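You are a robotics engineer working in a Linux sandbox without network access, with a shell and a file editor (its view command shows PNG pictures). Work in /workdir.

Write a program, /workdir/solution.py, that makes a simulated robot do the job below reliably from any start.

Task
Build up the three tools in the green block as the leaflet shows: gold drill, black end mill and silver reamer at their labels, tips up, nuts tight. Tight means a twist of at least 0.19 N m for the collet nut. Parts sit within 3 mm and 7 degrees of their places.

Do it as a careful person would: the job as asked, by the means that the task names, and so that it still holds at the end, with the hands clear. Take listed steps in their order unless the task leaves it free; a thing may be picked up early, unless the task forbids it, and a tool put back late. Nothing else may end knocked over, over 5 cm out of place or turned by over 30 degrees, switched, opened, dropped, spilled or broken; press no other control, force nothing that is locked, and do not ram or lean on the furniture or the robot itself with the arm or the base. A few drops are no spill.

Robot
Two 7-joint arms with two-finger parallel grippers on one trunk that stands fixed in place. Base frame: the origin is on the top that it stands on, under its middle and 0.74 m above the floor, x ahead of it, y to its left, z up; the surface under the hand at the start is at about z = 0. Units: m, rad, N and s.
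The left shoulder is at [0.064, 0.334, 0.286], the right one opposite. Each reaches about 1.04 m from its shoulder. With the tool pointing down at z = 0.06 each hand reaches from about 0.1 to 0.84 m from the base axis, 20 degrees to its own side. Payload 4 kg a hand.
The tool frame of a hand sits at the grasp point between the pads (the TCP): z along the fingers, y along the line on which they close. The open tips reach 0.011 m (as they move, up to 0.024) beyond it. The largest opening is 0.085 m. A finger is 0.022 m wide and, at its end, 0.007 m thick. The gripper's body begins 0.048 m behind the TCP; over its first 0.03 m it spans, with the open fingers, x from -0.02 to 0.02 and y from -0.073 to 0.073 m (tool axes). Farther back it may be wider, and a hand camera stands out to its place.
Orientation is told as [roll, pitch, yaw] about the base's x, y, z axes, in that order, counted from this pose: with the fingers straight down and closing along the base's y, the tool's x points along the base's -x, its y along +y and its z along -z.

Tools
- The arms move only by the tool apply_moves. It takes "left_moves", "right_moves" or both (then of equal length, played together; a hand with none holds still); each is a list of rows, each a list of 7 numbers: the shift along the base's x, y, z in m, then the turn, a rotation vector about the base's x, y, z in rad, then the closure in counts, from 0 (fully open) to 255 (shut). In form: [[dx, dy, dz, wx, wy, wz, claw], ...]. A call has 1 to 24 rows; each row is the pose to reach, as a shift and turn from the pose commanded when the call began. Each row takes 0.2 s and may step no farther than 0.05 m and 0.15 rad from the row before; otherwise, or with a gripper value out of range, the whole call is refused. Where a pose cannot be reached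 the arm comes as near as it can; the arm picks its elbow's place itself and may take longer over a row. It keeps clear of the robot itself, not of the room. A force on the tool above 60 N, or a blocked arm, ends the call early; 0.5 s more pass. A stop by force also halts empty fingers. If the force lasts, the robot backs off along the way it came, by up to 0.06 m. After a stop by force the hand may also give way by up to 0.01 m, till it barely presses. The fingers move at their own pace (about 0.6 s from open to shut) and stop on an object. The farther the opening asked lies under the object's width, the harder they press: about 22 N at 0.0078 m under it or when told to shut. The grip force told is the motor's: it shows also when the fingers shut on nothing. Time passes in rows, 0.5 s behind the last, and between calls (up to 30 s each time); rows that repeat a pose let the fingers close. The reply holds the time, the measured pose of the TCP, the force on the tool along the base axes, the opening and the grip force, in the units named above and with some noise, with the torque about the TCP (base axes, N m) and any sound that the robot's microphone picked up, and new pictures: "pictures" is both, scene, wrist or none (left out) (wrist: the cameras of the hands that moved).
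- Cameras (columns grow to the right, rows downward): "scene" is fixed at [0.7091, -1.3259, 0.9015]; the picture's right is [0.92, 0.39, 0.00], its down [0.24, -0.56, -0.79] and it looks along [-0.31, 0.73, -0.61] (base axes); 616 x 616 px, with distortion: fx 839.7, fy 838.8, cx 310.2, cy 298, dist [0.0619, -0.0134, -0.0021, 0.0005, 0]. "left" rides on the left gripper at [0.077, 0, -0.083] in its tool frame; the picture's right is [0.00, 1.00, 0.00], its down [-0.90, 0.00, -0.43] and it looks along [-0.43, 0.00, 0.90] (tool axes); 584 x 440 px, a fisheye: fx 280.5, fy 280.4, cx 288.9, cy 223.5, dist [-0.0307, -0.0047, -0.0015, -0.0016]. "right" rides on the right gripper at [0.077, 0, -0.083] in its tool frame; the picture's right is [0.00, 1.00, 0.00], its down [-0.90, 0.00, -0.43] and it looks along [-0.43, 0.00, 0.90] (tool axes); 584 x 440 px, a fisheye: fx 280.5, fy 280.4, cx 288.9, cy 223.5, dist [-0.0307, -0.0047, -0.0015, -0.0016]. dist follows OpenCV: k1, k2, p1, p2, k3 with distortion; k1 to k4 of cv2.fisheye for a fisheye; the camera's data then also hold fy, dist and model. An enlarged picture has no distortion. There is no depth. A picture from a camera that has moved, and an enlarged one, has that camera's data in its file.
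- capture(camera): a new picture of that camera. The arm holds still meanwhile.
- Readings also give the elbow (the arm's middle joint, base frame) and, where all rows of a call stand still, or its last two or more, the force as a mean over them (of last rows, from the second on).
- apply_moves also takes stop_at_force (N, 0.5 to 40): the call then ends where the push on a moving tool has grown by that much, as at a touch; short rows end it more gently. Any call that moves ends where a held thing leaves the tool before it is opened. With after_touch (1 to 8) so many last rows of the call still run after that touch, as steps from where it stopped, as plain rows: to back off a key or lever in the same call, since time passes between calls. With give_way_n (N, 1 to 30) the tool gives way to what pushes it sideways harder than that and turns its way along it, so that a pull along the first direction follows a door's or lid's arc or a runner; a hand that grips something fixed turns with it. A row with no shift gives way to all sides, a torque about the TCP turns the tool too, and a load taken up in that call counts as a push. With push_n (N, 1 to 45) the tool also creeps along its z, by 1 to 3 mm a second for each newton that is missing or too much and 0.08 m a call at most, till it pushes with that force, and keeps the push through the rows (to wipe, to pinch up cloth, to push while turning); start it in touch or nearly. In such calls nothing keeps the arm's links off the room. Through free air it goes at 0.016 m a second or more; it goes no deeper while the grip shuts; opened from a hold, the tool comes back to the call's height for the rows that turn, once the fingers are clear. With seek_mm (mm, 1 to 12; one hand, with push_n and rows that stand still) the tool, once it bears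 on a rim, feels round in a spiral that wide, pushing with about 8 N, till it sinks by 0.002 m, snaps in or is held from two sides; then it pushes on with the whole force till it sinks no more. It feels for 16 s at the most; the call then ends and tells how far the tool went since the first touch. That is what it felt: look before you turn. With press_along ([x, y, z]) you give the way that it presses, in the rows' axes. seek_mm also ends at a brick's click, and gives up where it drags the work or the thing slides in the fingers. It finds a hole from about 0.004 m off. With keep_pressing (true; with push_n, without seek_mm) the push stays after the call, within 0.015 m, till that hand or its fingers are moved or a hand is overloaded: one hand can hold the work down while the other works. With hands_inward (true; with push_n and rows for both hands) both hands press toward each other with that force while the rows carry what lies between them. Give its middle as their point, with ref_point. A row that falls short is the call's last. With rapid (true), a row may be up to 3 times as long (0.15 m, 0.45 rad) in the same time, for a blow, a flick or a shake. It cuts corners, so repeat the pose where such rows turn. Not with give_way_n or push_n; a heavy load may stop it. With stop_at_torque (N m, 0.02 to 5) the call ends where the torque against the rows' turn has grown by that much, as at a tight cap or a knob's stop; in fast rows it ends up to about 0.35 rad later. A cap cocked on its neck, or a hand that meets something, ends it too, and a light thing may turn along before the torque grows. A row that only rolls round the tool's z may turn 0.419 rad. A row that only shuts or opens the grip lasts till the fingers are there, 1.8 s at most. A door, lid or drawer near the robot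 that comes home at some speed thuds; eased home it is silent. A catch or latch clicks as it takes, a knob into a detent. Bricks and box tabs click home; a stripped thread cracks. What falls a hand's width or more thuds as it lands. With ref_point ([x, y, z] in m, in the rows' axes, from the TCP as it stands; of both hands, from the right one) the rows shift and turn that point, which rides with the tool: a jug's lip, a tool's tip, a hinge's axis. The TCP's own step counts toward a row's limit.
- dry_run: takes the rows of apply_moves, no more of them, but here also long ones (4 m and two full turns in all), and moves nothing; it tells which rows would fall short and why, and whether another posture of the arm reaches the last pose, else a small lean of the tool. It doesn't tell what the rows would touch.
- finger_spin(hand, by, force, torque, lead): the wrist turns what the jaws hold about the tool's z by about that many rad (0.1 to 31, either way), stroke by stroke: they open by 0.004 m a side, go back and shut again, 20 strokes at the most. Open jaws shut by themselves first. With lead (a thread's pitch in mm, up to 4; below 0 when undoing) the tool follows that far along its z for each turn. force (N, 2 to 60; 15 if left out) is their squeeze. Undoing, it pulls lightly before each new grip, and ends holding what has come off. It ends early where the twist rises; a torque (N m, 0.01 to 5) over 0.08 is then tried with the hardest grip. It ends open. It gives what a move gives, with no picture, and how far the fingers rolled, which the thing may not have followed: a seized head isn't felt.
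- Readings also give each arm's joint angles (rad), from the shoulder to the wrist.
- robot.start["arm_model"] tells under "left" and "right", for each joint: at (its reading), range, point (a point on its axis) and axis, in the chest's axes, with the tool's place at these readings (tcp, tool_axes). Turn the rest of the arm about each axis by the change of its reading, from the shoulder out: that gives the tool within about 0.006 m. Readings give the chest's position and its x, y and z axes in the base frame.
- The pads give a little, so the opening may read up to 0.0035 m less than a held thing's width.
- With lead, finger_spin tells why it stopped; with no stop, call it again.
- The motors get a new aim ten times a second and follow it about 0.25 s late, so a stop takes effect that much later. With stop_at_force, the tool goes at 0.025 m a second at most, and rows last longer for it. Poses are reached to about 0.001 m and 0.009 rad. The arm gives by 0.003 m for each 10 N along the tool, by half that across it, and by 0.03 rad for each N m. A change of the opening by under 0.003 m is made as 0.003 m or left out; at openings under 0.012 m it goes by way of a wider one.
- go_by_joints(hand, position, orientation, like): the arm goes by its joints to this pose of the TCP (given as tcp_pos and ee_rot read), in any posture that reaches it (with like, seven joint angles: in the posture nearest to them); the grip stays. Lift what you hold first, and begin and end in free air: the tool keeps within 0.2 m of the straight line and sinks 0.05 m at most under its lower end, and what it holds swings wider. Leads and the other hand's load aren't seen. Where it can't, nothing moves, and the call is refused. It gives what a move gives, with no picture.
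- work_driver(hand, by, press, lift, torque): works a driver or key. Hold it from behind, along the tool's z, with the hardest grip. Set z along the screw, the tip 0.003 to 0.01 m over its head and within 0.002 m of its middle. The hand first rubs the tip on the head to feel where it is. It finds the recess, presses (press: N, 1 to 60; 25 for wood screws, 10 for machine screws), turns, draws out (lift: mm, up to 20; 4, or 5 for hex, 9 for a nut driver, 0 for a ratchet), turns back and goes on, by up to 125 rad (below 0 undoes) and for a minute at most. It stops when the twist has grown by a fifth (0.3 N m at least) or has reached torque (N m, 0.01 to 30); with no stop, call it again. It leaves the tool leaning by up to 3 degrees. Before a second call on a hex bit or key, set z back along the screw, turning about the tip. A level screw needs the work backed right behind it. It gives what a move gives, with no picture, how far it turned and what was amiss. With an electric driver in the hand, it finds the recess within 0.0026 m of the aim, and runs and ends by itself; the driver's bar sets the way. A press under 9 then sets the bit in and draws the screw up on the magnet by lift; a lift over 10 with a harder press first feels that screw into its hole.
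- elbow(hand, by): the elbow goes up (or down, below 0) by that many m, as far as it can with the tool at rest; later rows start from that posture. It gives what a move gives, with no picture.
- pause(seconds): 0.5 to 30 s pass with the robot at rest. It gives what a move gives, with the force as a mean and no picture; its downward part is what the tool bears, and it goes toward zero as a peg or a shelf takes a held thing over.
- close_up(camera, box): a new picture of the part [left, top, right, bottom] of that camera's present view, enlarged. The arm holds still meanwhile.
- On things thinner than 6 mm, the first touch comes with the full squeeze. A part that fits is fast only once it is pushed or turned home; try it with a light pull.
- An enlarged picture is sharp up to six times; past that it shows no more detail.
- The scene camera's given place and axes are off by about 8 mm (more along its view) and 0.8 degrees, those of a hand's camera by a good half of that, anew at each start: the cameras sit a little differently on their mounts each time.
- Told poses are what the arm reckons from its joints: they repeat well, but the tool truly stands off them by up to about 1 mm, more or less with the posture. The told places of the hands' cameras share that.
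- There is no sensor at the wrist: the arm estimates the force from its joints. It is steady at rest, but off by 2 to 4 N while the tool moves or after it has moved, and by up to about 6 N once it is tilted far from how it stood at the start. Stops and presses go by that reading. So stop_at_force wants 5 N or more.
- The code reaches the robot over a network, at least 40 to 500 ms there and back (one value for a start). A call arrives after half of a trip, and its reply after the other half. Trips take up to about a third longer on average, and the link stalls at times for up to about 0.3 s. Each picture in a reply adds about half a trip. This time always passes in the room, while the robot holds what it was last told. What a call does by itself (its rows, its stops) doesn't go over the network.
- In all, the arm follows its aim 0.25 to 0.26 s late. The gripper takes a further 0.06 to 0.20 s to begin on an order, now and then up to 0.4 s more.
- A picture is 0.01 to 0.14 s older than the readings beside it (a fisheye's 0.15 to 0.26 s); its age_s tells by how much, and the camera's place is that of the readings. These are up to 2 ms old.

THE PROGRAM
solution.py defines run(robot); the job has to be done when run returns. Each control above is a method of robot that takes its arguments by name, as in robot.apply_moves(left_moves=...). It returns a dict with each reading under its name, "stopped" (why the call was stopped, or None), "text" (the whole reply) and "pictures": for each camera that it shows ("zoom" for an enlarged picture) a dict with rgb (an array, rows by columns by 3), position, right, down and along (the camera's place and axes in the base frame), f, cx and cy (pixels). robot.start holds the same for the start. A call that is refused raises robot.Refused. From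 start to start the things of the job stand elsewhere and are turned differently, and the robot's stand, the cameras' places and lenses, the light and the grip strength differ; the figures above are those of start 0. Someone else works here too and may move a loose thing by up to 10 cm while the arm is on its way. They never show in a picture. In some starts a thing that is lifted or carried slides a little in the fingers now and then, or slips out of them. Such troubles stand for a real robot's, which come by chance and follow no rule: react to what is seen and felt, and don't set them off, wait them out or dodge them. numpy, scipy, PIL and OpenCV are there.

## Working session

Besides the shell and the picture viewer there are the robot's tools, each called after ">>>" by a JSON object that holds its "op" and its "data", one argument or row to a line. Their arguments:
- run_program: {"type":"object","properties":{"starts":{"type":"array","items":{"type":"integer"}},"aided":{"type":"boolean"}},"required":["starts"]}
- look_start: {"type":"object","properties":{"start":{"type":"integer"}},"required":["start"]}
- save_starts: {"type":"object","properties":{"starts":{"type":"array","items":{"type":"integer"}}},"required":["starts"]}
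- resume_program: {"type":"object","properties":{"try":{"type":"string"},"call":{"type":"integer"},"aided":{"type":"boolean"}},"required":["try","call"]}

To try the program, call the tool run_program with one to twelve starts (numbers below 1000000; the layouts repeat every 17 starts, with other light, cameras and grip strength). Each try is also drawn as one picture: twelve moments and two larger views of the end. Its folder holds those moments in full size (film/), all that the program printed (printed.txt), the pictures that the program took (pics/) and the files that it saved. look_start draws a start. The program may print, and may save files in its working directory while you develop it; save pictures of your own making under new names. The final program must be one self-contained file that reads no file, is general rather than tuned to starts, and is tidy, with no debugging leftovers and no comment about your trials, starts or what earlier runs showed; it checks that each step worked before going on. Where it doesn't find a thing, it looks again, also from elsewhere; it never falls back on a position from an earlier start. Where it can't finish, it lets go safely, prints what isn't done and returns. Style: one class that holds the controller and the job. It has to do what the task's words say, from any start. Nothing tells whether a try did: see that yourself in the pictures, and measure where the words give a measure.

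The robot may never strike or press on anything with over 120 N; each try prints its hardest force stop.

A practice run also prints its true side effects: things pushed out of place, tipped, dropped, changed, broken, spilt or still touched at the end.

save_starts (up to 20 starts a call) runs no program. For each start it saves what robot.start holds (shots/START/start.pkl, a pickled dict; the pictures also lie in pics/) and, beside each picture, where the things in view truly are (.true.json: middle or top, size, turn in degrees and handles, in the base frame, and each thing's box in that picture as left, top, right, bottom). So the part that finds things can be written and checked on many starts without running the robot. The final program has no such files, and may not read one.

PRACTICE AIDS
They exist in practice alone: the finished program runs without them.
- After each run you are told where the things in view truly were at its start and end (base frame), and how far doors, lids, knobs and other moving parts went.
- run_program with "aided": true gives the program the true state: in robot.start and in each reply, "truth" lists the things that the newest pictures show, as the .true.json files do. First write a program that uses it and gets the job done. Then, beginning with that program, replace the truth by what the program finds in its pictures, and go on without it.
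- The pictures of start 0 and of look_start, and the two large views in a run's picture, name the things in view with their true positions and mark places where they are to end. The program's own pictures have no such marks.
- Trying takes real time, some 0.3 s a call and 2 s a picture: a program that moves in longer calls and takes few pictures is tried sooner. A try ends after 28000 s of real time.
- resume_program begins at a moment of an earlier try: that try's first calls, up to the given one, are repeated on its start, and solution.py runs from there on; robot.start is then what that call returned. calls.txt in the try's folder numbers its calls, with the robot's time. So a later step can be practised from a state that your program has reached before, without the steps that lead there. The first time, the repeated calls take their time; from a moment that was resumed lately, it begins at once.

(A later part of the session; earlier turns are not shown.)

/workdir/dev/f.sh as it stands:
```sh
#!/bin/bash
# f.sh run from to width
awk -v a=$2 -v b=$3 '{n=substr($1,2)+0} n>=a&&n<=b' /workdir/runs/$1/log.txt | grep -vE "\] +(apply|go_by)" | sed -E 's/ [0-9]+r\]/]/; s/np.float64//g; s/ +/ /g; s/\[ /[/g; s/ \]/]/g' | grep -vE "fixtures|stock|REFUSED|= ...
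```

```bash
cd /workdir; dev/f.sh 035_start315 0 2000 170 | grep -vE "sight|twist|stroke|dead|lowered" | tail -90
```

```text
[176 360s] take chuck mid [0.2424 -0.0622 0.0218] tilt 73.0 score 0.40 ERR [0.4 0.8 -0.2] true tilt 73 yaw 85.0 socket None
[180 364s] hover chuck mid [0.2426 -0.0625 0.0218] tilt 73.0 score 0.53 ERR [0.6 0.5 -0.2] true tilt 73 yaw 85.0
[183 374s] taken [0.2487 -0.0631 0.0251 -0.007 0.049 -0.047] held [0.052 0. 0.0202] [-0.9408 0. -0.339]
[191 402s] take chuck mid [0.1737 -0.4271 0.0218] tilt 73.0 score 0.42 ERR [-0.3 -0.1 -0.2] true tilt 74 yaw -11.0 socket -0.095
[191 402s] take chuck mid [0.1737 -0.4271 0.0218] tilt 73.0 score 0.42 ERR [-0.3 -0.1 -0.2] true tilt 74 yaw -11.0 socket None
[196 409s] hover chuck mid [0.1738 -0.4261 0.0218] tilt 73.0 score 0.45 ERR [-0.2 0.9 -0.2] true tilt 74 yaw -11.0
[199 419s] taken [0.1743 -0.4338 0.0252 0.005 -0.747 1.613] held [-0.028 0. 0.0501] [0.5029 -0. -0.8643]
[206 448s] take chuck mid [0.4395 -0.2565 0.049] tilt 0.0 score 0.00 ERR [0.5 -0.5 -139.] true tilt 1 yaw 139.0 socket -0.095
[211 460s] hover chuck mid [0.4391 -0.2548 0.049] tilt 0.0 score 0.53 ERR [0.1 1.2 -0.] true tilt 0 yaw 139.0
[214 467s] taken [0.4388 -0.255 0.0939 -0.002 0.002 2.436] held [-0.0001 0. 0.0939] [0.002 -0. -1.]
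[245 541s] take chuck mid [0.4353 -0.6044 0.0218] tilt 73.0 score 0.00 ERR [0.3 -1.4 -0.2] true tilt 73 yaw -63.0 socket 0.095
[246 542s] take chuck mid [0.4353 -0.6044 0.0218] tilt 73.0 score 0.00 ERR [0.3 -1.4 -0.2] true tilt 73 yaw -63.0 socket None
[251 550s] hover chuck mid [0.4344 -0.6039 0.0218] tilt 73.0 score 0.45 ERR [-0.6 -0.9 -0.2] true tilt 73 yaw -63.0
[254 559s] taken [0.4284 -0.6076 0.026 0.003 0.398 -2.613] held [0.0425 0. 0.038] [-0.7682 0. -0.6402]
[263 597s] take chuck mid [0.238 -0.0634 0.049] tilt 0.0 score 0.00 ERR [1. -0.4 -138.] true tilt 0 yaw 19.0 socket 0.095
[269 604s] hover chuck mid [0.2373 -0.0619 0.049] tilt 0.0 score 0.41 ERR [0.3 1.1 -0.] true tilt 0 yaw 19.0
[272 611s] taken [0.2375 -0.0623 0.0946 -0.002 0.004 -1.752] held [-0.0001 0. 0.0946] [0.004 -0. -1.]
[291 660s] take collet mid [0.6606 -0.5167 0.0175] tilt 0.0 score 0.55 ERR [-0.4 0.3 -0.5] true tilt 0 yaw -113.0 socket 0.0
[297 670s] hover collet mid [0.6615 -0.5168 0.0175] tilt 0.0 score 0.43 ERR [0.5 0.2 -0.5] true tilt 0 yaw -113.0
[300 678s] taken [0.6616 -0.5164 0.0442 -0.004 0.002 1.222] held [0.0003 0. 0.0442] [0.002 -0. -1.]
[311 698s] take collet mid [0.3595 -0.5628 0.0175] tilt 0.0 score 0.48 ERR [-0.5 -0.8 -0.5] true tilt 0 yaw 131.0 socket -0.095
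[315 705s] hover collet mid [0.3599 -0.5622 0.0175] tilt 0.0 score 0.57 ERR [-0.1 -0.2 -0.5] true tilt 0 yaw 131.0
[318 713s] taken [0.3602 -0.562 0.0436 -0.003 -0.002 2.444] held [-0. 0. 0.0436] [-0.002 -0. -1.]
[329 732s] take collet mid [0.2392 -0.3272 0.0175] tilt 0.0 score 0.49 ERR [-0.8 -0.2 -0.5] true tilt 0 yaw -88.0 socket 0.095
[334 740s] hover collet mid [0.239 -0.327 0.0175] tilt 0.0 score 0.61 ERR [-1. 0. -0.5] true tilt 0 yaw -88.0
[337 748s] taken [0.2432 -0.3252 0.0438 -0.002 -0.351 -2.79] held [0.0108 0. 0.0427] [-0.3438 -0. -0.939]
[347 764s] take mill mid [0.5519 -0.3598 0.041] tilt 0.0 score 0.66 ERR [0.9 0.2 0.] true tilt 0 yaw -44.0 socket 0.0
[352 771s] hover mill mid [0.5521 -0.3589 0.041] tilt 0.0 score 0.73 ERR [1.1 1.1 0.] true tilt 0 yaw -44.0
[355 778s] taken [0.5518 -0.3585 0.0764 0.004 0.005 -1.74] held [-0.0007 0. 0.0704] [0.005 0. -1.]
[366 804s] take drill mid [0.5029 -0.4112 0.044] tilt 0.0 score 0.65 ERR [0.9 0.8 0.] true tilt 0 yaw -44.0 socket -0.095
[370 809s] hover drill mid [0.5016 -0.4125 0.044] tilt 0.0 score 0.66 ERR [-0.4 -0.5 0.] true tilt 0 yaw -44.0
[373 817s] taken [0.5023 -0.4118 0.0764 0. -0.002 0.524] held [0.0011 0. 0.0704] [-0.002 0. -1.]
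[374 819s] DROP drill [0.2809 -0.2503 0.2218 0. -0.001 0.525]
[376 822s] PRINT Once more: the drill has slipped out of the fingers.
[408 887s] inspect ['chuck', 'collet'] [0.1461 -0.2869 0.012] -> drill mid [0.135 -0.2959 0.0034] tilt 88.7 score 0.72 ERR [-1. -0.9 -1.6] true tilt 90 yaw 161.0 [('drill
[408 887s] take drill mid [0.135 -0.2959 0.0034] tilt 88.7 score 0.72 ERR [-1. -0.9 -1.6] true tilt 90 yaw 161.0 socket -0.095
[409 890s] take drill mid [0.135 -0.2959 0.0034] tilt 88.7 score 0.72 ERR [-1. -0.9 -1.6] true tilt 90 yaw 161.0 socket None
[410 891s] PRINT Once more: the drill is out of reach.
[442 949s] inspect ['chuck', 'collet'] [0.1439 -0.2678 0.012] -> drill mid [0.1364 -0.2952 0.005] tilt 90.0 score 0.55 ERR [0.4 -0.2 0.] true tilt 90 yaw 161.0 [('drill',
[442 949s] take drill mid [0.1364 -0.2952 0.005] tilt 90.0 score 0.55 ERR [0.4 -0.2 0.] true tilt 90 yaw 161.0 socket -0.095
[443 952s] take drill mid [0.1364 -0.2952 0.005] tilt 90.0 score 0.55 ERR [0.4 -0.2 0.] true tilt 90 yaw 161.0 socket None
[446 956s] hover drill mid [0.1364 -0.2952 0.005] tilt 90.0 score 0.55 ERR [0.4 -0.2 0.] true tilt 90 yaw 161.0
[447 962s] hover drill mid [0.1364 -0.2952 0.005] tilt 90.0 score 0.55 ERR [0.4 -0.2 0.] true tilt 90 yaw 161.0
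[480 1026s] inspect ['chuck', 'collet'] [0.1821 -0.3357 0.012] -> drill mid [0.1856 -0.3337 0.0028] tilt 90.1 score 0.66 ERR [-1.4 0.3 -2.2] true tilt 90 yaw 142.0 [('dri
[480 1026s] take drill mid [0.1856 -0.3337 0.0028] tilt 90.1 score 0.66 ERR [-1.4 0.3 -2.2] true tilt 90 yaw 142.0 socket -0.095
[481 1028s] take drill mid [0.1856 -0.3337 0.0028] tilt 90.1 score 0.66 ERR [-1.4 0.3 -2.2] true tilt 90 yaw 142.0 socket None
[482 1030s] PRINT Once more: the drill is out of reach.
[514 1087s] inspect ['chuck', 'collet'] [0.1906 -0.3272 0.012] -> drill mid [0.1874 -0.3352 0.005] tilt 90.0 score 0.49 ERR [0.4 -1.2 0.] true tilt 90 yaw 142.0 [('drill'
[514 1087s] take drill mid [0.1874 -0.3352 0.005] tilt 90.0 score 0.49 ERR [0.4 -1.2 0.] true tilt 90 yaw 142.0 socket -0.095
[515 1090s] take drill mid [0.1874 -0.3352 0.005] tilt 90.0 score 0.49 ERR [0.4 -1.2 0.] true tilt 90 yaw 142.0 socket None
[518 1096s] hover drill mid [0.1874 -0.3352 0.005] tilt 90.0 score 0.49 ERR [0.4 -1.2 0.] true tilt 90 yaw 142.0
[520 1103s] hover drill mid [0.1874 -0.3352 0.005] tilt 90.0 score 0.49 ERR [0.4 -1.2 0.] true tilt 90 yaw 142.0
[554 1168s] inspect ['chuck', 'collet'] [0.2288 -0.3908 0.012] -> drill mid [0.2322 -0.3882 0.005] tilt 90.0 score 0.55 ERR [-0.8 -0.2 0.] true tilt 90 yaw 124.0 [('drill
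[554 1168s] take drill mid [0.2322 -0.3882 0.005] tilt 90.0 score 0.55 ERR [-0.8 -0.2 0.] true tilt 90 yaw 124.0 socket -0.095
[555 1171s] take drill mid [0.2322 -0.3882 0.005] tilt 90.0 score 0.55 ERR [-0.8 -0.2 0.] true tilt 90 yaw 124.0 socket None
[558 1174s] hover drill mid [0.2322 -0.3882 0.005] tilt 90.0 score 0.55 ERR [-0.8 -0.2 0.] true tilt 90 yaw 124.0
[559 1180s] hover drill mid [0.2322 -0.3882 0.005] tilt 90.0 score 0.55 ERR [-0.8 -0.2 0.] true tilt 90 yaw 124.0
[591 1241s] inspect ['chuck', 'collet'] [0.1864 -0.3357 0.012] -> drill mid [0.1926 -0.335 0.0038] tilt 90.1 score 0.63 ERR [-0.4 1. -1.2] true tilt 90 yaw 114.0 [('drill
[591 1241s] take drill mid [0.1926 -0.335 0.0038] tilt 90.1 score 0.63 ERR [-0.4 1. -1.2] true tilt 90 yaw 114.0 socket -0.095
[592 1244s] take drill mid [0.1926 -0.335 0.0038] tilt 90.1 score 0.63 ERR [-0.4 1. -1.2] true tilt 90 yaw 114.0 socket None
[593 1245s] PRINT Once more: the drill is out of reach.
[627 1307s] inspect ['chuck', 'collet'] [0.1779 -0.3399 0.012] -> drill mid [0.1934 -0.3352 0.005] tilt 90.0 score 0.64 ERR [0.4 0.8 0.] true tilt 90 yaw 114.0 [('drill',
[627 1307s] take drill mid [0.1934 -0.3352 0.005] tilt 90.0 score 0.64 ERR [0.4 0.8 0.] true tilt 90 yaw 114.0 socket -0.095
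[628 1310s] take drill mid [0.1934 -0.3352 0.005] tilt 90.0 score 0.64 ERR [0.4 0.8 0.] true tilt 90 yaw 114.0 socket None
[631 1316s] hover drill mid [0.1934 -0.3352 0.005] tilt 90.0 score 0.64 ERR [0.4 0.8 0.] true tilt 90 yaw 114.0
[633 1323s] hover drill mid [0.1934 -0.3352 0.005] tilt 90.0 score 0.64 ERR [0.4 0.8 0.] true tilt 90 yaw 114.0
[669 1391s] inspect ['chuck', 'collet'] [0.2097 -0.4057 0.012] -> drill mid [0.2282 -0.4015 0.005] tilt 90.0 score 0.53 ERR [1.2 0.5 0.] true tilt 90 yaw 105.0 [('drill',
[669 1391s] take drill mid [0.2282 -0.4015 0.005] tilt 90.0 score 0.53 ERR [1.2 0.5 0.] true tilt 90 yaw 105.0 socket -0.095
[670 1393s] take drill mid [0.2282 -0.4015 0.005] tilt 90.0 score 0.53 ERR [1.2 0.5 0.] true tilt 90 yaw 105.0 socket None
[673 1397s] hover drill mid [0.2282 -0.4015 0.005] tilt 90.0 score 0.53 ERR [1.2 0.5 0.] true tilt 90 yaw 105.0
[674 1403s] hover drill mid [0.2282 -0.4015 0.005] tilt 90.0 score 0.53 ERR [1.2 0.5 0.] true tilt 90 yaw 105.0
[707 1468s] inspect ['chuck', 'collet'] [0.2012 -0.3463 0.012] -> drill mid [0.1996 -0.3479 0.0043] tilt 89.5 score 0.64 ERR [0.6 0.1 -0.7] true tilt 90 yaw 120.0 [('dril
[707 1468s] take drill mid [0.1996 -0.3479 0.0043] tilt 89.5 score 0.64 ERR [0.6 0.1 -0.7] true tilt 90 yaw 120.0 socket -0.095
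[708 1471s] take drill mid [0.1996 -0.3479 0.0043] tilt 89.5 score 0.64 ERR [0.6 0.1 -0.7] true tilt 90 yaw 120.0 socket None
[711 1474s] hover drill mid [0.2 -0.3478 0.005] tilt 90.0 score 0.62 ERR [1. 0.2 0.] true tilt 90 yaw 120.0
[712 1480s] hover drill mid [0.2 -0.3478 0.005] tilt 90.0 score 0.62 ERR [1. 0.2 0.] true tilt 90 yaw 120.0
[744 1541s] inspect ['chuck', 'collet'] [0.2522 -0.4142 0.012] -> drill mid [0.2285 -0.4168 0.0044] tilt 89.8 score 0.62 ERR [0.5 0.2 -0.6] true tilt 90 yaw 97.0 [('drill
[744 1541s] Traceback (most recent call last):
 File "solution.py", line 1649, in build
 try: super().build()
 ~~~~~~~~~~~~~^^
 File "solution.py", line 1553, in build
 raise RuntimeError("this step has been tried too often")
RuntimeError: this step has been tried too often

[744 1541s] PRINT Stopped: this step has been tried too often.
[744 1541s] PRINT Not done for the mill: nut, tightening.
[744 1541s] PRINT Not done for the drill: cutter, nut, tightening.
[744 1541s] PRINT Not done for the reamer: cutter, nut, tightening.
[746 1544s] PRINT real 2193 pics 236 MB 268
```

```bash
cd /workdir; dev/f.sh 035_start309 0 2000 150 | grep -vE "sight|twist|stroke|dead|lowered" | tail -75
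```

```text
[1 0s] hand left [0.3037 0.2833 3.9548]
[32 64s] labels [(0.0, 'mill'), (-0.095, 'drill'), (0.095, 'reamer')] 3
[66 144s] take chuck mid [0.4486 0.2415 0.049] tilt 0.0 score 0.42 ERR [-0.4 0.5 0.] true tilt 0 yaw -77.0 socket 0.0
[74 163s] hover chuck mid [0.4481 0.2409 0.049] tilt 0.0 score 0.43 ERR [-0.9 -0.1 0.] true tilt 0 yaw -77.0
[77 170s] taken [0.4479 0.241 0.0939 0.002 -0.005 2.44] held [0.0007 0. 0.0939] [-0.005 0. -1.]
[98 221s] take chuck mid [0.2466 0.5156 0.049] tilt 0.0 score 0.40 ERR [-0.4 -0.4 0.] true tilt 0 yaw -34.0 socket -0.095
[102 229s] hover chuck mid [0.2474 0.5163 0.049] tilt 0.0 score 0.41 ERR [0.4 0.3 0.] true tilt 0 yaw -34.0
[105 236s] taken [0.2478 0.5162 0.0944 0.007 -0.003 0.18] held [0.0006 0. 0.0944] [-0.003 0. -1.]
[125 285s] take chuck mid [0.2347 0.3668 0.049] tilt 0.0 score 0.34 ERR [-0.3 0.8 0.] true tilt 0 yaw -27.0 socket 0.095
[129 296s] hover chuck mid [0.2344 0.3672 0.049] tilt 0.0 score 0.42 ERR [-0.6 1.2 0.] true tilt 0 yaw -27.0
[132 304s] taken [0.2348 0.3669 0.0943 0.003 -0.167 -2.976] held [0.0154 0. 0.093] [-0.1662 0. -0.9861]
[162 377s] take collet mid [0.1961 0.4272 0.0175] tilt 0.0 score 0.37 ERR [0.1 0.2 -0.5] true tilt 0 yaw 80.0 socket 0.0
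[168 392s] hover collet mid [0.196 0.427 0.0175] tilt 0.0 score 0.43 ERR [0. 0. -0.5] true tilt 0 yaw 80.0
[171 401s] taken [0.2001 0.4304 0.0432 -0.004 -0.352 -2.442] held [0.0099 0. 0.0424] [-0.3448 -0. -0.9387]
[181 421s] take collet mid [0.406 0.1838 0.0175] tilt 0.0 score 0.57 ERR [0. -0.2 -0.5] true tilt 0 yaw 175.0 socket -0.095
[185 427s] hover collet mid [0.4059 0.184 0.0175] tilt 0.0 score 0.44 ERR [-0.1 -0. -0.5] true tilt 0 yaw 175.0
[188 437s] taken [0.4077 0.1886 0.0429 -0.003 -0.342 -1.92] held [0.0097 0. 0.0421] [-0.3354 -0. -0.9421]
[198 460s] take collet mid [0.1806 0.3293 0.0175] tilt 0.0 score 0.52 ERR [-0.4 -0.7 -0.5] true tilt 0 yaw -148.0 socket 0.095
[202 470s] hover collet mid [0.1803 0.3297 0.0175] tilt 0.0 score 0.50 ERR [-0.7 -0.3 -0.5] true tilt 0 yaw -148.0
[205 479s] PRINT Once more: the collet has slipped out of the fingers.
[243 556s] inspect ['chuck', 'collet'] [0.1425 0.2333 0.012] -> collet mid [0.1389 0.2241 0.0111] tilt 82.5 score 0.39 ERR [-0.1 0.1 0.1] true tilt 82
[243 556s] take collet mid [0.1389 0.2241 0.0111] tilt 82.5 score 0.39 ERR [-0.1 0.1 0.1] true tilt 82 yaw -12.0 socket 0.095
[244 559s] take collet mid [0.1389 0.2241 0.0111] tilt 82.5 score 0.39 ERR [-0.1 0.1 0.1] true tilt 82 yaw -12.0 socket None
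[245 561s] PRINT Once more: the collet is out of reach.
[283 640s] inspect ['chuck', 'collet'] [0.1425 0.2333 0.012] -> collet mid [0.1387 0.224 0.0111] tilt 82.5 score 0.37 ERR [-0.3 0. 0.1] true tilt 82 y
[283 640s] take collet mid [0.1387 0.224 0.0111] tilt 82.5 score 0.37 ERR [-0.3 0. 0.1] true tilt 82 yaw -12.0 socket 0.095
[284 644s] take collet mid [0.1387 0.224 0.0111] tilt 82.5 score 0.37 ERR [-0.3 0. 0.1] true tilt 82 yaw -12.0 socket None
[285 646s] PRINT Once more: the collet is out of reach.
[324 725s] inspect ['chuck', 'collet'] [0.1382 0.2333 0.012] -> collet mid [0.1392 0.2242 0.0111] tilt 82.5 score 0.33 ERR [0.2 0.2 0.1] true tilt 82 
[324 725s] take collet mid [0.1392 0.2242 0.0111] tilt 82.5 score 0.33 ERR [0.2 0.2 0.1] true tilt 82 yaw -12.0 socket 0.095
[325 728s] take collet mid [0.1392 0.2242 0.0111] tilt 82.5 score 0.33 ERR [0.2 0.2 0.1] true tilt 82 yaw -12.0 socket None
[326 730s] PRINT Once more: the collet is out of reach.
[364 809s] inspect ['chuck', 'collet'] [0.1382 0.2333 0.012] -> collet mid [0.1393 0.224 0.0111] tilt 82.5 score 0.35 ERR [0.3 -0. 0.1] true tilt 82 y
[364 809s] take collet mid [0.1393 0.224 0.0111] tilt 82.5 score 0.35 ERR [0.3 -0. 0.1] true tilt 82 yaw -12.0 socket 0.095
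[365 813s] take collet mid [0.1393 0.224 0.0111] tilt 82.5 score 0.35 ERR [0.3 -0. 0.1] true tilt 82 yaw -12.0 socket None
[366 814s] PRINT Once more: the collet is out of reach.
[405 894s] inspect ['chuck', 'collet'] [0.1425 0.2333 0.012] -> collet mid [0.1386 0.2243 0.0111] tilt 82.5 score 0.37 ERR [-0.4 0.3 0.1] true tilt 82
[405 894s] take collet mid [0.1386 0.2243 0.0111] tilt 82.5 score 0.37 ERR [-0.4 0.3 0.1] true tilt 82 yaw -12.0 socket 0.095
[406 898s] take collet mid [0.1386 0.2243 0.0111] tilt 82.5 score 0.37 ERR [-0.4 0.3 0.1] true tilt 82 yaw -12.0 socket None
[407 899s] PRINT Once more: the collet is out of reach.
[445 979s] inspect ['chuck', 'collet'] [0.1404 0.2312 0.012] -> collet mid [0.1388 0.2242 0.0111] tilt 82.5 score 0.36 ERR [-0.2 0.2 0.1] true tilt 82
[445 979s] take collet mid [0.1388 0.2242 0.0111] tilt 82.5 score 0.36 ERR [-0.2 0.2 0.1] true tilt 82 yaw -12.0 socket 0.095
[446 982s] take collet mid [0.1388 0.2242 0.0111] tilt 82.5 score 0.36 ERR [-0.2 0.2 0.1] true tilt 82 yaw -12.0 socket None
[447 984s] PRINT Once more: the collet is out of reach.
[486 1064s] inspect ['chuck', 'collet'] [0.1382 0.2333 0.012] -> collet mid [0.1389 0.2239 0.0111] tilt 82.5 score 0.36 ERR [-0.1 -0.1 0.1] true tilt 
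[486 1064s] take collet mid [0.1389 0.2239 0.0111] tilt 82.5 score 0.36 ERR [-0.1 -0.1 0.1] true tilt 82 yaw -12.0 socket 0.095
[487 1067s] take collet mid [0.1389 0.2239 0.0111] tilt 82.5 score 0.36 ERR [-0.1 -0.1 0.1] true tilt 82 yaw -12.0 socket None
[488 1069s] PRINT Once more: the collet is out of reach.
[526 1147s] inspect ['chuck', 'collet'] [0.1382 0.2333 0.012] -> collet mid [0.1392 0.224 0.0111] tilt 82.5 score 0.35 ERR [0.2 0. 0.1] true tilt 82 y
[526 1147s] take collet mid [0.1392 0.224 0.0111] tilt 82.5 score 0.35 ERR [0.2 0. 0.1] true tilt 82 yaw -12.0 socket 0.095
[527 1150s] take collet mid [0.1392 0.224 0.0111] tilt 82.5 score 0.35 ERR [0.2 0. 0.1] true tilt 82 yaw -12.0 socket None
[528 1152s] PRINT Once more: the collet is out of reach.
[567 1230s] inspect ['chuck', 'collet'] [0.1382 0.2333 0.012] -> collet mid [0.1389 0.224 0.0111] tilt 82.5 score 0.35 ERR [-0.1 0. 0.1] true tilt 82 
[567 1230s] take collet mid [0.1389 0.224 0.0111] tilt 82.5 score 0.35 ERR [-0.1 0. 0.1] true tilt 82 yaw -12.0 socket 0.095
[568 1233s] take collet mid [0.1389 0.224 0.0111] tilt 82.5 score 0.35 ERR [-0.1 0. 0.1] true tilt 82 yaw -12.0 socket None
[569 1235s] PRINT Once more: the collet is out of reach.
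[608 1315s] inspect ['chuck', 'collet'] [0.1425 0.2333 0.012] -> collet mid [0.139 0.2238 0.0111] tilt 82.5 score 0.36 ERR [-0. -0.2 0.1] true tilt 82
[608 1315s] Traceback (most recent call last):
 File "solution.py", line 1649, in build
 try: super().build()
 ~~~~~~~~~~~~~^^
 File "solution.py", line 1553, in build
 raise RuntimeError("this step has been tried too often")
RuntimeError: this step has been tried too often

[608 1315s] PRINT Stopped: this step has been tried too often.
[608 1315s] PRINT Not done for the mill: cutter, nut, tightening.
[608 1315s] PRINT Not done for the drill: cutter, nut, tightening.
[608 1315s] PRINT Not done for the reamer: collet, cutter, nut, tightening.
[610 1319s] PRINT real 1847 pics 214 MB 248
```

```bash
cd /workdir; dev/f.sh 035_start313 0 2000 150 | grep -vE "sight|twist|stroke|dead|lowered" | tail -75
```

```text
[281 558s] take collet mid [-0.1022 0.163 0.0175] tilt 0.0 score 0.32 ERR [0.8 0. -0.5] true tilt 0 yaw 155.0 socket -0.095
[286 572s] hover collet mid [-0.1021 0.1631 0.0175] tilt 0.0 score 0.61 ERR [0.9 0.1 -0.5] true tilt 0 yaw 155.0
[289 580s] taken [-0.1038 0.161 0.0442 0.005 -0.176 0.873] held [0.0051 0. 0.044] [-0.1751 0. -0.9846]
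[302 608s] take collet mid [0.1739 0.0419 0.0175] tilt 0.0 score 0.33 ERR [0.9 -0.1 -0.5] true tilt 0 yaw -145.0 socket 0.095
[308 619s] hover collet mid [0.1737 0.0425 0.0175] tilt 0.0 score 0.61 ERR [0.7 0.5 -0.5] true tilt 0 yaw -145.0
[311 628s] taken [0.1738 0.0421 0.0473 0.003 -0.002 2.272] held [-0.0003 0. 0.0473] [-0.002 0. -1.]
[322 645s] take mill mid [0.145 0.0735 0.041] tilt 0.0 score 0.69 ERR [1. -1.5 0.] true tilt 0 yaw -139.0 socket 0.0
[328 654s] hover mill mid [0.1452 0.075 0.041] tilt 0.0 score 0.74 ERR [1.2 0. 0.] true tilt 0 yaw -139.0
[331 662s] taken [0.1453 0.0748 0.0767 -0.004 -0.002 -2.965] held [0.0001 0. 0.0707] [-0.002 -0. -1.]
[365 709s] take drill mid [0.0974 0.1276 0.044] tilt 0.0 score 0.68 ERR [0.4 -1.4 0.] true tilt 0 yaw -139.0 socket -0.095
[370 721s] hover drill mid [0.0973 0.1277 0.044] tilt 0.0 score 0.72 ERR [0.3 -1.3 0.] true tilt 0 yaw -139.0
[373 728s] taken [0.0977 0.1257 0.076 0. -0.176 1.742] held [0.0102 0. 0.0693] [-0.1751 0. -0.9846]
[386 751s] take reamer mid [0.0499 0.1823 0.046] tilt 0.0 score 0.75 ERR [0.9 -0.7 0.] true tilt 0 yaw -139.0 socket 0.095
[391 761s] hover reamer mid [0.0499 0.1817 0.046] tilt 0.0 score 0.67 ERR [0.9 -1.3 0.] true tilt 0 yaw -139.0
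[394 768s] taken [0.0489 0.177 0.0752 0. -0.349 1.569] held [0.0193 0. 0.0666] [-0.342 0. -0.9397]
[395 769s] DROP reamer [0.1026 0.219 0.2166 -0.002 -0.349 1.569]
[397 772s] PRINT Once more: the reamer has slipped out of the fingers.
[457 876s] inspect ['chuck', 'collet'] [0.0114 0.2204 0.012] -> reamer mid [0.0631 0.2062 0.0281] tilt 92.2 score 0.63 ERR [0.1 -0.8 -0.9] true tilt 9
[457 876s] take reamer mid [0.0631 0.2062 0.0281] tilt 92.2 score 0.63 ERR [0.1 -0.8 -0.9] true tilt 90 yaw 116.0 socket 0.095
[458 879s] take reamer mid [0.0631 0.2062 0.0281] tilt 92.2 score 0.63 ERR [0.1 -0.8 -0.9] true tilt 90 yaw 116.0 socket None
[458 879s] take nut mid [0.0062 0.1462 0.035] tilt 0.0 score 0.54 ERR [0.2 1.2 0.] true tilt 0 yaw -139.0 socket None
[463 883s] hover nut mid [0.0063 0.1447 0.035] tilt 0.0 score 0.72 ERR [0.3 -0.3 0.] true tilt 0 yaw -139.0
[466 892s] taken [0.0052 0.1428 0.0492 0. -0.178 1.218] held [0.0023 0. 0.0252] [-0.1771 0. -0.9842]
[475 925s] take reamer mid [0.0631 0.2062 0.0281] tilt 92.2 score 0.63 ERR [0.1 -0.8 -0.9] true tilt 90 yaw 116.0 socket 0.095
[476 926s] take reamer mid [0.0631 0.2062 0.0281] tilt 92.2 score 0.63 ERR [0.1 -0.8 -0.9] true tilt 90 yaw 116.0 socket None
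[482 939s] hover nut mid [0.0063 0.1447 0.035] tilt 0.0 score 0.72 ERR [-46.7 53.7 0.] true tilt 0 yaw -139.0
[483 946s] hover nut mid [0.0063 0.1447 0.035] tilt 0.0 score 0.72 ERR [-46.7 53.7 0.] true tilt 0 yaw -139.0
[519 1021s] inspect ['chuck', 'collet'] [0.0199 0.2629 0.012] -> reamer mid [0.0422 0.2706 0.005] tilt 90.0 score 0.63 ERR [1.2 -0.4 0.] true tilt 90 
[519 1021s] take reamer mid [0.0422 0.2706 0.005] tilt 90.0 score 0.63 ERR [1.2 -0.4 0.] true tilt 90 yaw 107.0 socket 0.095
[525 1030s] hover reamer mid [0.0401 0.2697 0.005] tilt 90.0 score 0.67 ERR [-0.9 -1.3 0.] true tilt 90 yaw 107.0
[528 1039s] taken [0.0027 0.2578 0.0243 -0.012 -0.871 0.31] held [-0.0363 0. 0.073] [0.6442 -0. -0.7648]
[545 1072s] PRINT Once more: the reamer does not show in its place.
[584 1150s] inspect ['chuck', 'collet'] [0.3424 0.0763 0.012] -> reamer mid [0.3302 0.0522 0.0037] tilt 89.7 score 0.73 ERR [1.2 0.2 -1.3] true tilt 9
[584 1150s] take reamer mid [0.3302 0.0522 0.0037] tilt 89.7 score 0.73 ERR [1.2 0.2 -1.3] true tilt 90 yaw -36.0 socket 0.095
[585 1153s] take reamer mid [0.3302 0.0522 0.0037] tilt 89.7 score 0.73 ERR [1.2 0.2 -1.3] true tilt 90 yaw -36.0 socket None
[586 1154s] PRINT Once more: the reamer is out of reach.
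[627 1238s] inspect ['chuck', 'collet'] [0.3424 0.0763 0.012] -> reamer mid [0.3293 0.0513 0.005] tilt 90.0 score 0.60 ERR [0.3 -0.7 0.] true tilt 90 
[627 1238s] take reamer mid [0.3293 0.0513 0.005] tilt 90.0 score 0.60 ERR [0.3 -0.7 0.] true tilt 90 yaw -36.0 socket 0.095
[628 1242s] take reamer mid [0.3293 0.0513 0.005] tilt 90.0 score 0.60 ERR [0.3 -0.7 0.] true tilt 90 yaw -36.0 socket None
[633 1254s] hover reamer mid [0.3293 0.0513 0.005] tilt 90.0 score 0.60 ERR [0.3 -0.7 0.] true tilt 90 yaw -36.0
[634 1260s] hover reamer mid [0.3293 0.0513 0.005] tilt 90.0 score 0.60 ERR [0.3 -0.7 0.] true tilt 90 yaw -36.0
[676 1350s] inspect ['chuck', 'collet'] [0.3509 0.0764 0.012] -> reamer mid [0.336 0.055 0.005] tilt 90.0 score 0.70 ERR [1. 0. 0.] true tilt 90 yaw -
[676 1350s] take reamer mid [0.336 0.055 0.005] tilt 90.0 score 0.70 ERR [1. 0. 0.] true tilt 90 yaw -39.0 socket 0.095
[677 1352s] take reamer mid [0.336 0.055 0.005] tilt 90.0 score 0.70 ERR [1. 0. 0.] true tilt 90 yaw -39.0 socket None
[680 1363s] hover reamer mid [0.336 0.055 0.005] tilt 90.0 score 0.70 ERR [1. 0. 0.] true tilt 90 yaw -39.0
[681 1369s] hover reamer mid [0.336 0.055 0.005] tilt 90.0 score 0.70 ERR [1. 0. 0.] true tilt 90 yaw -39.0
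[732 1486s] inspect ['chuck', 'collet'] [0.3594 0.0848 0.012] -> reamer mid [0.3453 0.0602 0.005] tilt 90.0 score 0.60 ERR [0.3 0.2 0.] true tilt 90 y
[732 1486s] take reamer mid [0.3453 0.0602 0.005] tilt 90.0 score 0.60 ERR [0.3 0.2 0.] true tilt 90 yaw -41.0 socket 0.095
[733 1489s] take reamer mid [0.3453 0.0602 0.005] tilt 90.0 score 0.60 ERR [0.3 0.2 0.] true tilt 90 yaw -41.0 socket None
[736 1499s] hover reamer mid [0.3453 0.0602 0.005] tilt 90.0 score 0.60 ERR [0.3 0.2 0.] true tilt 90 yaw -41.0
[737 1505s] hover reamer mid [0.3453 0.0602 0.005] tilt 90.0 score 0.60 ERR [0.3 0.2 0.] true tilt 90 yaw -41.0
[776 1584s] inspect ['chuck', 'collet'] [0.3784 0.0997 0.012] -> reamer mid [0.3718 0.0747 0.005] tilt 90.0 score 0.46 ERR [5.8 -3.3 -0.] true tilt 90
[776 1584s] take reamer mid [0.3718 0.0747 0.005] tilt 90.0 score 0.46 ERR [5.8 -3.3 -0.] true tilt 90 yaw -40.0 socket 0.095
[777 1587s] take reamer mid [0.3718 0.0747 0.005] tilt 90.0 score 0.46 ERR [5.8 -3.3 -0.] true tilt 90 yaw -40.0 socket None
[781 1605s] hover reamer mid [0.3718 0.0747 0.005] tilt 90.0 score 0.46 ERR [5.8 -3.3 -0.] true tilt 90 yaw -40.0
[783 1612s] hover reamer mid [0.3718 0.0747 0.005] tilt 90.0 score 0.46 ERR [5.8 -3.3 -0.] true tilt 90 yaw -40.0
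[824 1695s] inspect ['chuck', 'collet'] [0.406 0.123 0.012] -> reamer mid [0.421 0.1308 0.0042] tilt 89.6 score 0.55 ERR [1. -0.2 -0.8] true tilt 90 y
[824 1695s] take reamer mid [0.421 0.1308 0.0042] tilt 89.6 score 0.55 ERR [1. -0.2 -0.8] true tilt 90 yaw -31.0 socket 0.095
[825 1698s] take reamer mid [0.421 0.1308 0.0042] tilt 89.6 score 0.55 ERR [1. -0.2 -0.8] true tilt 90 yaw -31.0 socket None
[829 1714s] hover reamer mid [0.4214 0.1308 0.005] tilt 90.0 score 0.52 ERR [1.4 -0.2 0.] true tilt 90 yaw -31.0
[830 1720s] hover reamer mid [0.4214 0.1308 0.005] tilt 90.0 score 0.52 ERR [1.4 -0.2 0.] true tilt 90 yaw -31.0
[868 1803s] inspect ['chuck', 'collet'] [0.3805 0.1358 0.012] -> reamer mid [0.3674 0.1109 0.005] tilt 90.0 score 0.54 ERR [1.4 -1.1 0.] true tilt 90 
[868 1803s] Traceback (most recent call last):
 File "solution.py", line 1649, in build
 try: super().build()
 ~~~~~~~~~~~~~^^
 File "solution.py", line 1553, in build
 raise RuntimeError("this step has been tried too often")
RuntimeError: this step has been tried too often

[868 1803s] PRINT Stopped: this step has been tried too often.
[868 1803s] PRINT Not done for the mill: nut, tightening.
[868 1803s] PRINT Not done for the drill: nut, tightening.
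[868 1803s] PRINT Not done for the reamer: cutter, nut, tightening.
[870 1806s] PRINT real 2526 pics 246 MB 250
```

```bash
cd /workdir; tail -70 runs/035_start306/log.txt | sed -E 's/np.float64//g; s/ +/ /g' | cut -c1-260
```

```text
[180 380s 589r] apply 8 {'push_n': 6, 'press_along': [0, 0, -1]} [ 0.2303 -0.2018 0.1164] [ 0.004 0.002 -0.78 ] F [-0.5 -1.7 6.4] Tz 0.21 w 0.0317 30.5 q [ 0.71 0.15 0.09 2.5 -0.03 0.5 1.76] 
[181 382s 594r] apply 8 {'push_n': 6, 'press_along': [0, 0, -1]} [ 0.2301 -0.2011 0.1164] [ 0. 0. -1.168] F [-0.9 -1.4 7.4] Tz 0.02 w 0.0317 31.0 q [ 0.77 0.15 0.14 2.5 -0.05 0.5 1.39] 
[182 384s 598r] apply 8 {'push_n': 6, 'press_along': [0, 0, -1]} [ 0.2302 -0.2016 0.1164] [-0.002 -0.003 -1.56 ] F [ 0.2 -1.6 4.6] Tz 0.16 w 0.0317 30.7 q [ 0.83 0.15 0.21 2.5 -0.06 0.5 1.01] 
[183 386s 601r] apply 8 {'push_n': 6, 'press_along': [0, 0, -1]} [ 0.2301 -0.2018 0.1102] [-0.002 0. -1.951] F [-3.1 0.1 0.1] Tz 0.17 w 0.0311 30.5 q [ 0.87 0.17 0.27 2.51 -0.1 0.47 0.67] 
[184 388s 603r] apply 2 [ 0.2302 -0.2016 0.1113] [ 0.003 0.007 -1.951] F [ 0.7 -0.6 -1.6] Tz 0.07 w 0.0432 0.0 q [ 0.88 0.16 0.27 2.52 -0.1 0.46 0.66] 
[185 390s 604r] apply 7 [ 0.2305 -0.2015 0.171 ] [ 0.003 0.007 -1.951] F [ 0.5 -0.3 -2.2] Tz -0.04 w 0.0432 0.2 q [ 0.91 -0.03 0.26 2.4 0.01 0.76 0.54] 
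[187 394s 610r] go_by 0 off 0.4 dq 0.02 [ 0.182 -0.2018 0.2337] [ 0.002 -0.347 0.002] F [ 0.2 -0.4 -0.7] Tz 0.01 w 0.0432 0.1 q [ 1.43 -0.35 -0. 2.44 0.4 1.03 1.51] 
[188 394s 612r] sight chuck mid [ 0.2299 -0.2015 0.0646] tilt 0.8 score 0.76 ERR [-0.1 0.5 1.6] true tilt 0 yaw 134.0 foot 0.0156 axis off [0. 0. 0.] views [(0.38), (0.58)]
[188 394s 613r] ===== 188 install [(0.095, 'chuck')]
[188 394s 613r] take chuck mid [ 0.3248 -0.0637 0.0223] tilt 89.7 score 0.47 ERR [ 0.8 0.3 -0.7] true tilt 90 yaw -47.0 socket 0.095
[189 396s 614r] apply 2 [ 0.182 -0.2018 0.2337] [ 0.002 -0.347 0. ] F [ 0.3 -0.3 -0.7] Tz 0.0 w 0.0572 0.0 q [ 1.43 -0.35 -0. 2.44 0.4 1.03 1.51] 
[189 396s 614r] take chuck mid [ 0.3248 -0.0637 0.0223] tilt 89.7 score 0.47 ERR [ 0.8 0.3 -0.7] true tilt 90 yaw -47.0 socket None
[190 402s 619r] go_by 0 off 0.7 dq 0.01 [ 0.3163 -0.0435 0.1396] [ 0.175 0.001 -2.388] F [ 0.3 -2.5 0.4] Tz 0.01 w 0.0572 0.0 q [ 0.97 0.42 -0. 1.95 0.24 0.82 -0.39] 
[193 404s 623r] apply 3 [ 0.3138 -0.0448 0.1396] [ 0.178 0.011 -2.388] F [ 0.6 -0.7 0.1] Tz -0.04 w 0.0572 0.0 q [ 0.98 0.42 -0. 1.96 0.24 0.81 -0.4 ] 
[193 404s 623r] hover chuck mid [ 0.3235 -0.0642 0.0223] tilt 89.7 score 0.45 ERR [-0.5 -0.2 -0.7] true tilt 90 yaw -47.0
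[194 410s 626r] apply 19 {'stop_at_force': 9} [ 0.3283 -0.0587 0.0289] [ 0.175 0. -2.389] F [ 0.1 -1. 0.7] Tz 0.22 w 0.0572 0.0 q [ 0.96 0.65 0.05 2.06 0.31 0.48 -0.45] 
[195 411s 629r] apply 2 [ 0.3279 -0.0582 0.0292] [ 0.167 0.003 -2.386] F [ 0.9 -0.6 0.5] Tz 0.18 w 0.0455 30.5 q [ 0.96 0.65 0.04 2.06 0.31 0.47 -0.44] 
[196 413s 631r] apply 12 [ 0.3204 -0.0499 0.0995] [ 0.168 0.009 -2.384] F [ 0.6 -1.8 -2.1] Tz 0.08 w 0.0317 2.4 q [ 0.95 0.49 -0. 2.01 0.26 0.68 -0.41] stopped in row 6 (right hand): the held thing left the tool; the commanded pose is now the measured one
[196 413s 631r] PRINT Once more: the arm did not get where it should.
[197 414s 633r] apply 2 [ 0.3144 -0.043 0.1495] [ 0.168 0.009 -2.386] F [ 0.4 -0.7 -1.3] Tz 0.04 w 0.0 23.0 q [ 0.96 0.4 -0.03 1.94 0.24 0.84 -0.38] 
[197 414s 633r] Traceback (most recent call last):
 File "solution.py", line 1555, in build
 step()
 ~~~~^^
 File "solution.py", line 1442, in install
 if not self.take(part, socket) and not self.take(part):
 ~~~~~~~~~^^^^^^
 File "solution.py", line 1667, in take
 log('take', err(part), 'socket', socket and socket.x); r = super().take(part, socket)
 ~~~~~~~~~~~~^^^^^^^^^^^^^^
 File "solution.py", line 1276, in take
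 self.move(self.line_to(raised(self.pose(), self.lift_of(part)), 0.015))
 ~~~~~~~~~^^^^^^^^^^^^^^^^^^^^^^^^^^^^^^^^^^^^^^^^^^^^^^^^^^^^^^^^^^^^^^
 File "solution.py", line 768, in move
 raise RuntimeError("the arm did not get where it should")
RuntimeError: the arm did not get where it should

During handling of the above exception, another exception occurred:

Traceback (most recent call last):
 File "solution.py", line 1649, in build
 try: super().build()
 ~~~~~~~~~~~~~^^
 File "solution.py", line 1558, in build
 self.back_off()
 ~~~~~~~~~~~~~^^
 File "solution.py", line 912, in back_off
 self.follow(self.line_to(raised(pose, heights[np.argmax(np.minimum(gaps, 0.012))])))
 ~~~~~~~~~~~^^^^^^^^^^^^^^^^^^^^^^^^^^^^^^^^^^^^^^^^^^^^^^^^^^^^^^^^^^^^^^^^^^^^^^^^^
 File "solution.py", line 1673, in follow
 return super().follow(path, **o)
 ~~~~~~~~~~~~~~^^^^^^^^^^^
 File "solution.py", line 755, in follow
 return any(self.call("apply_moves", **self.rows(path[first:first + 24]), **options)
 File "solution.py", line 755, in <genexpr>
 return any(self.call("apply_moves", **self.rows(path[first:first + 24]), **options)
 ~~~~~~~~~^^^^^^^^^^^^^^^^^^^^^^^^^^^^^^^^^^^^^^^^^^^^^^^^^^^^^^^^^^^^^^^
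 File "solution.py", line 735, in call
 raise RuntimeError(f"the {self.lost.kind} has slipped out of the fingers")
RuntimeError: the chuck has slipped out of the fingers

[197 414s 633r] PRINT Stopped: the chuck has slipped out of the fingers.
[197 414s 633r] PRINT Not done for the mill: collet, cutter, nut, tightening.
[197 414s 633r] PRINT Not done for the drill: collet, cutter, nut, tightening.
[197 414s 633r] PRINT Not done for the reamer: chuck, collet, cutter, nut, tightening.
[198 415s 634r] apply 2 [ 0.3144 -0.0434 0.1496] [ 0.168 0.007 -2.386] F [ 0.7 -0.5 -1.3] Tz 0.05 w 0.0059 0.0 q [ 0.96 0.4 -0.03 1.94 0.23 0.85 -0.38] 
[199 416s 634r] apply 1 [ 0.3144 -0.0434 0.1496] [ 0.168 0.007 -2.386] F [ 0.7 -0.7 -1.2] Tz 0.05 w 0.0059 0.0 q [ 0.96 0.4 -0.03 1.94 0.24 0.85 -0.38] 
[200 417s 635r] apply 2 [ 0.3084 -0.0372 0.1999] [ 0.168 0.009 -2.384] F [ 0.7 -1.3 -1.7] Tz 0.08 w 0.0059 0.1 q [ 0.96 0.32 -0.04 1.86 0.21 1. -0.36] 
[200 417s 635r] PRINT real 635 pics 65 MB 242
```

```bash
cd /workdir/dev; ls; cat t15.py; cat mock.py | head -60; ls ../runs/035_start309 | grep -E "state|film|png" | tail; ls ../runs/035_start309/film
```

```text
__pycache__
both.sh
c1.py
c2.py
c3.py
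c4.py
cal.pkl
cands.pkl
cands.py
cands2.py
cfg.py
common.py
cut.py
cuts.pkl
ds.pkl
ds.py
ds2.py
e1.py
e2.py
e3.py
ed.py
f.sh
f1.py
f2.py
f3.py
f4.py
f5.py
feat.pkl
feat.py
feat2.pkl
feat2.py
feat3.py
fin.py
fix.pkl
h1.py
h2.py
h3.py
h4.py
h5.py
lay.py
lg.sh
lib.py
m1.py
m2.py
m3.py
m4.py
mc.py
meas.py
mock.py
nuts.pkl
o1.txt
o2.txt
p1.py
p10.py
p11.py
p12.py
p13.py
p14.py
p2.py
p3.py
p4.py
p5.py
p6.py
p7.py
p8.py
p9.py
parts
pl2.py
plan.py
q.py
q2.py
q3.py
q4.py
q5.py
q6.py
r1.py
r2.py
r3.py
r4.py
r5.py
r6.py
r7.py
rep.py
s1.py
s2.py
s3.py
s4.py
st.py
surv.py
t1.py
t10.py
t11.py
t12.py
t13.py
t14.py
t15.py
t16.py
t17.py
t18.py
t19.py
t2.py
t20.py
t21.py
t22.py
t23.py
t24.py
t3.py
t4.py
t5.py
t6.py
t7.py
t8.py
t9.py
t_cal.py
t_cal2.py
t_motion.py
t_post.py
v1.py
x0.npy
"""replays inspect on saved views: t15.py run n [n...]"""
from common import *
import re
def arr(s): return np.array(s.replace(',',' ').split(),float)
def replay(run,n,point=None,files=None,least=0.17,hook=None):
    globals()['S']=None
    d='../runs/'+run; vs={int(f[-8:-4]):f for f in glob.glob(d+'/v_*.pkl')}; last=0; loose=[]
    for l in open(d+'/log.txt'):
        m=re.match(r'\[(\d+) ',l)
        if not m: continue
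        k=int(m.group(1))
        if k>n: break
        if '=====' in l: st=int(l.split('=====')[1].split()[0]); sf=f'{d}/state_{st:04d}.pkl'; S=pickle.load(open(sf,'rb')) if os.path.exists(sf) else globals().get('S'); globals()['S']=S
        if '] fixtures' in l: A=[arr(x) for x in re.findall(r'\[([-\d., e]+)\]',l[l.index('fixtures'):])]; block,places=A[0],A[2:]; last=k
        elif '] labels' in l: last=k
        elif '] inspect' in l:
            if k==n: files=[vs[j] for j in range(last+1,n+1) if j in vs][-3:]; point=arr(re.search(r"'\] \[([^\]]*)\]",l).group(1)); wide="'chuck', 'collet'" in l.split('->')[0]; kinds=list(KINDS) if wide else [re.search(r"\['(\w+)'",l).group(1)]; break
            last=k
    else: pass
    if 'kinds' not in dir(): kinds,wide=list(KINDS),True
    S=globals()['S'] or pickle.load(open(sorted(glob.glob(d+'/state_*.pkl'))[0],'rb'))
    class R: start=S['readings']; Refused=KeyError
    J=ToolBuilder(R); J.hand=S['hand']; J.shoulder=SHOULDERS[J.hand]; J.block=block; J.set_fixtures(*places); J.strewn=S['strewn']
    J.sockets=[SimpleNamespace(**dict(s,stack=[SimpleNamespace(**p) for p in s['stack']])) for s in S['sockets']]
    V=[loadv(f) for f in files]; it=iter(V); used=[]
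    def look(*a,**k):
        v=next(it,None); used.append(v); return v
    J.look_at=look; J.point=np.array(point)
    if hook: hook(J,V,point)
    import common; cs=[]; c0=common.certainty
    def spy(p,views): r=c0(p,views); cs.append((len(views),round(float(r),2),p.kind,p.hidden,round(float(p.axis[2]),2))); return r
    common.certainty=spy; t=time.time()
    J.inspect(kinds,np.array(point),.036 if wide else .012,least); common.certainty=c0
    T=[t for v in V for t in v.P['truth'] if t['name'] in NAME]; t0=min(T,key=lambda t:np.linalg.norm(np.subtract(t['centre'],point)))
    best={k:max((c for c in cs if c[0]==k),key=lambda c:c[1]) for k in {c[0] for c in cs}}
    J.cert=[c[1] for c in best.values()]
    print(run,n,'views',len(V),'used',len(used),'true',t0['name'],t0['centre'],t0['tilt'],'->',[(p.kind,p.hidden,(1e3*(middle_of(p)-t0['centre'])).round(1)) for p in J.loose],list(best.values()),f'{time.time()-t:.1f}s')
    return J,V
if __name__=='__main__':
    for n in sys.argv[2:]: replay(sys.argv[1],int(n))
"""kinematic mock: planner feasibility"""
from common import *
import json
LOOK=int(os.environ.get("LOOK",0))
cal=pickle.load(open('cal.pkl','rb')); fix=pickle.load(open('fix.pkl','rb'))
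HEAD={(4,'chuck'):[-135],(5,'collet'):[40],(16,'collet'):[-44],(10,'chuck'):[-93]}
def head(s,t):
    if s==9: return -2 if t['yaw']==85 else 44
    return HEAD[s,NAME[t['name']]][0]
def true_parts(s):
    P=[]
    for t in truths(load(s)):
        if t['name'] not in NAME: continue
        k=NAME[t['name']]; tilt=np.radians(t['tilt']); ax=about_z(np.radians(head(s,t)))@[np.sin(tilt),0,np.cos(tilt)] if t['tilt']>5 else UP
        c=np.array(t['centre'])
        c[2]=min(KINDS[k].rests,key=lambda r:abs(r[0]-tilt))[1]+(0.024 if c[2]>.03 and k!='chuck' else 0)
        p=make_part(k,c-ax*length_of(k)/2,ax,0.018 if k in LABELS else 0.)
        p.score=1; P.append(p)
    return P
class Refused(Exception): pass
class Bot:
    Refused=Refused
    def __init__(b,s): b.start=pickle.load(open(f'/workdir/shots/{s}/start.pkl','rb')); b.t=0; b.n=0; b.log=[]
    def dry_run(b,**k): return {'text':'every row'}
    def elbow(b,**k): return {}
    def go_by_joints(b,hand,position,orientation,like):
        b.t+=2.5; b.n+=1; b.g=getattr(b,'g',0)+1
        return {hand+'_tcp_pos':position,hand+'_ee_rot':orientation,'stopped':None}
    def apply_moves(b,**k):
        J=b.J; rows=np.array(k[J.hand+'_moves']); p=J.pose(); assert 1<=len(rows)<=24
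        st=np.diff(rows[:,:3],axis=0,prepend=[[0,0,0]]); R=Rotation.from_rotvec(np.vstack([[0,0,0],rows[:,3:6]])); dr=(R[1:]*R[:-1].inv())
        rv=dr.as_rotvec(); z=tool_axes(p)[:,2]; roll=np.linalg.norm(np.cross(rv,z),axis=1)<1e-3
        if np.linalg.norm(st,axis=1).max()>.05 or (dr.magnitude()>np.where(k.get('rapid',0),.45,np.where(roll,.419,.15))).any(): raise Refused(f'step {np.linalg.norm(st,axis=1).max()} {dr.magnitude().max()}')
        A=R[-1].as_matrix()@tool_axes(p); e=Rotation.from_matrix(A@FINGERS_DOWN).as_euler('xyz')
        b.t+=.2*len(rows)+.7+(np.linalg.norm(st,axis=1).sum()/.025 if 'stop_at_force' in k else 0); b.n+=1
        w=FULL_OPENING-rows[-1,6]*METRES_PER_COUNT
        if rows[-1,6]>250: w=J.mockw
        return {J.hand+'_tcp_pos':p[:3]+rows[-1,:3],J.hand+'_ee_rot':e,J.hand+'_gripper_width':w,'stopped':None,J.hand+'_torque':[0,0,0.3*(rows[-1,6]>250)]}
import common
common.refine=lambda part,*a,**k: SimpleNamespace(**dict(vars(part),score=1))
common.outline_match=lambda *a: 1
common.certainty=lambda *a,**k: 1
class M(ToolBuilder):
    def close_up(J,point,r):
        px,d=J.pixel_of(point)
        if not(20<px[0]<564 and 20<px[1]<420): print('      out of view',px)
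        return None
    def sighting(J,name,socket,h):
        p=make_part(name,J.axis_of(socket)+(KINDS[name].seat if len(socket.stack)<4 else .102)*UP); p.score=1; return p,[None]
    def take_hold(J,part,socket=None):
        J.mockw=width_of(part)
        if not super().take_hold(part,socket): return False
        P=J.taken_from
        J.note+=' '+f'{part.kind} at {middle_of(part)[:2].round(2)} tilt {np.degrees(np.arccos(part.axis[2])):.0f} rp {np.degrees(P[3:5]).round()} lean {np.degrees(np.arctan2(J.held.axis[0],-J.held.axis[2])):.0f} gap {1e3*J.clearance(P[None],hand_spheres(J.mockw+PLAY))[0]:.1f}'
        return True
    def come_round(J,socket,part,*a):
        J.mockw=width_of(part); st=super().come_round(socket,part,*a); J.note2+=f' stroke lean {np.degrees(st[0,4]):.0f} n {len(st)}'; return st
    def set_down(J,s):
        super().set_down(s); J.note+=f' -> down {middle_of(J.loose[-1]).round(2)} rp {np.degrees(J.pose()[3:5]).round()}'
    def drag_out(J,c):
state_0409.pkl
state_0445.pkl
state_0449.pkl
state_0486.pkl
state_0490.pkl
state_0526.pkl
state_0530.pkl
state_0567.pkl
state_0571.pkl
state_0608.pkl
00_0s.png
01_42s.png
02_87s.png
03_153s.png
04_221s.png
05_316s.png
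06_447s.png
07_623s.png
08_809s.png
09_999s.png
10_1167s.png
11_1319s.png
```

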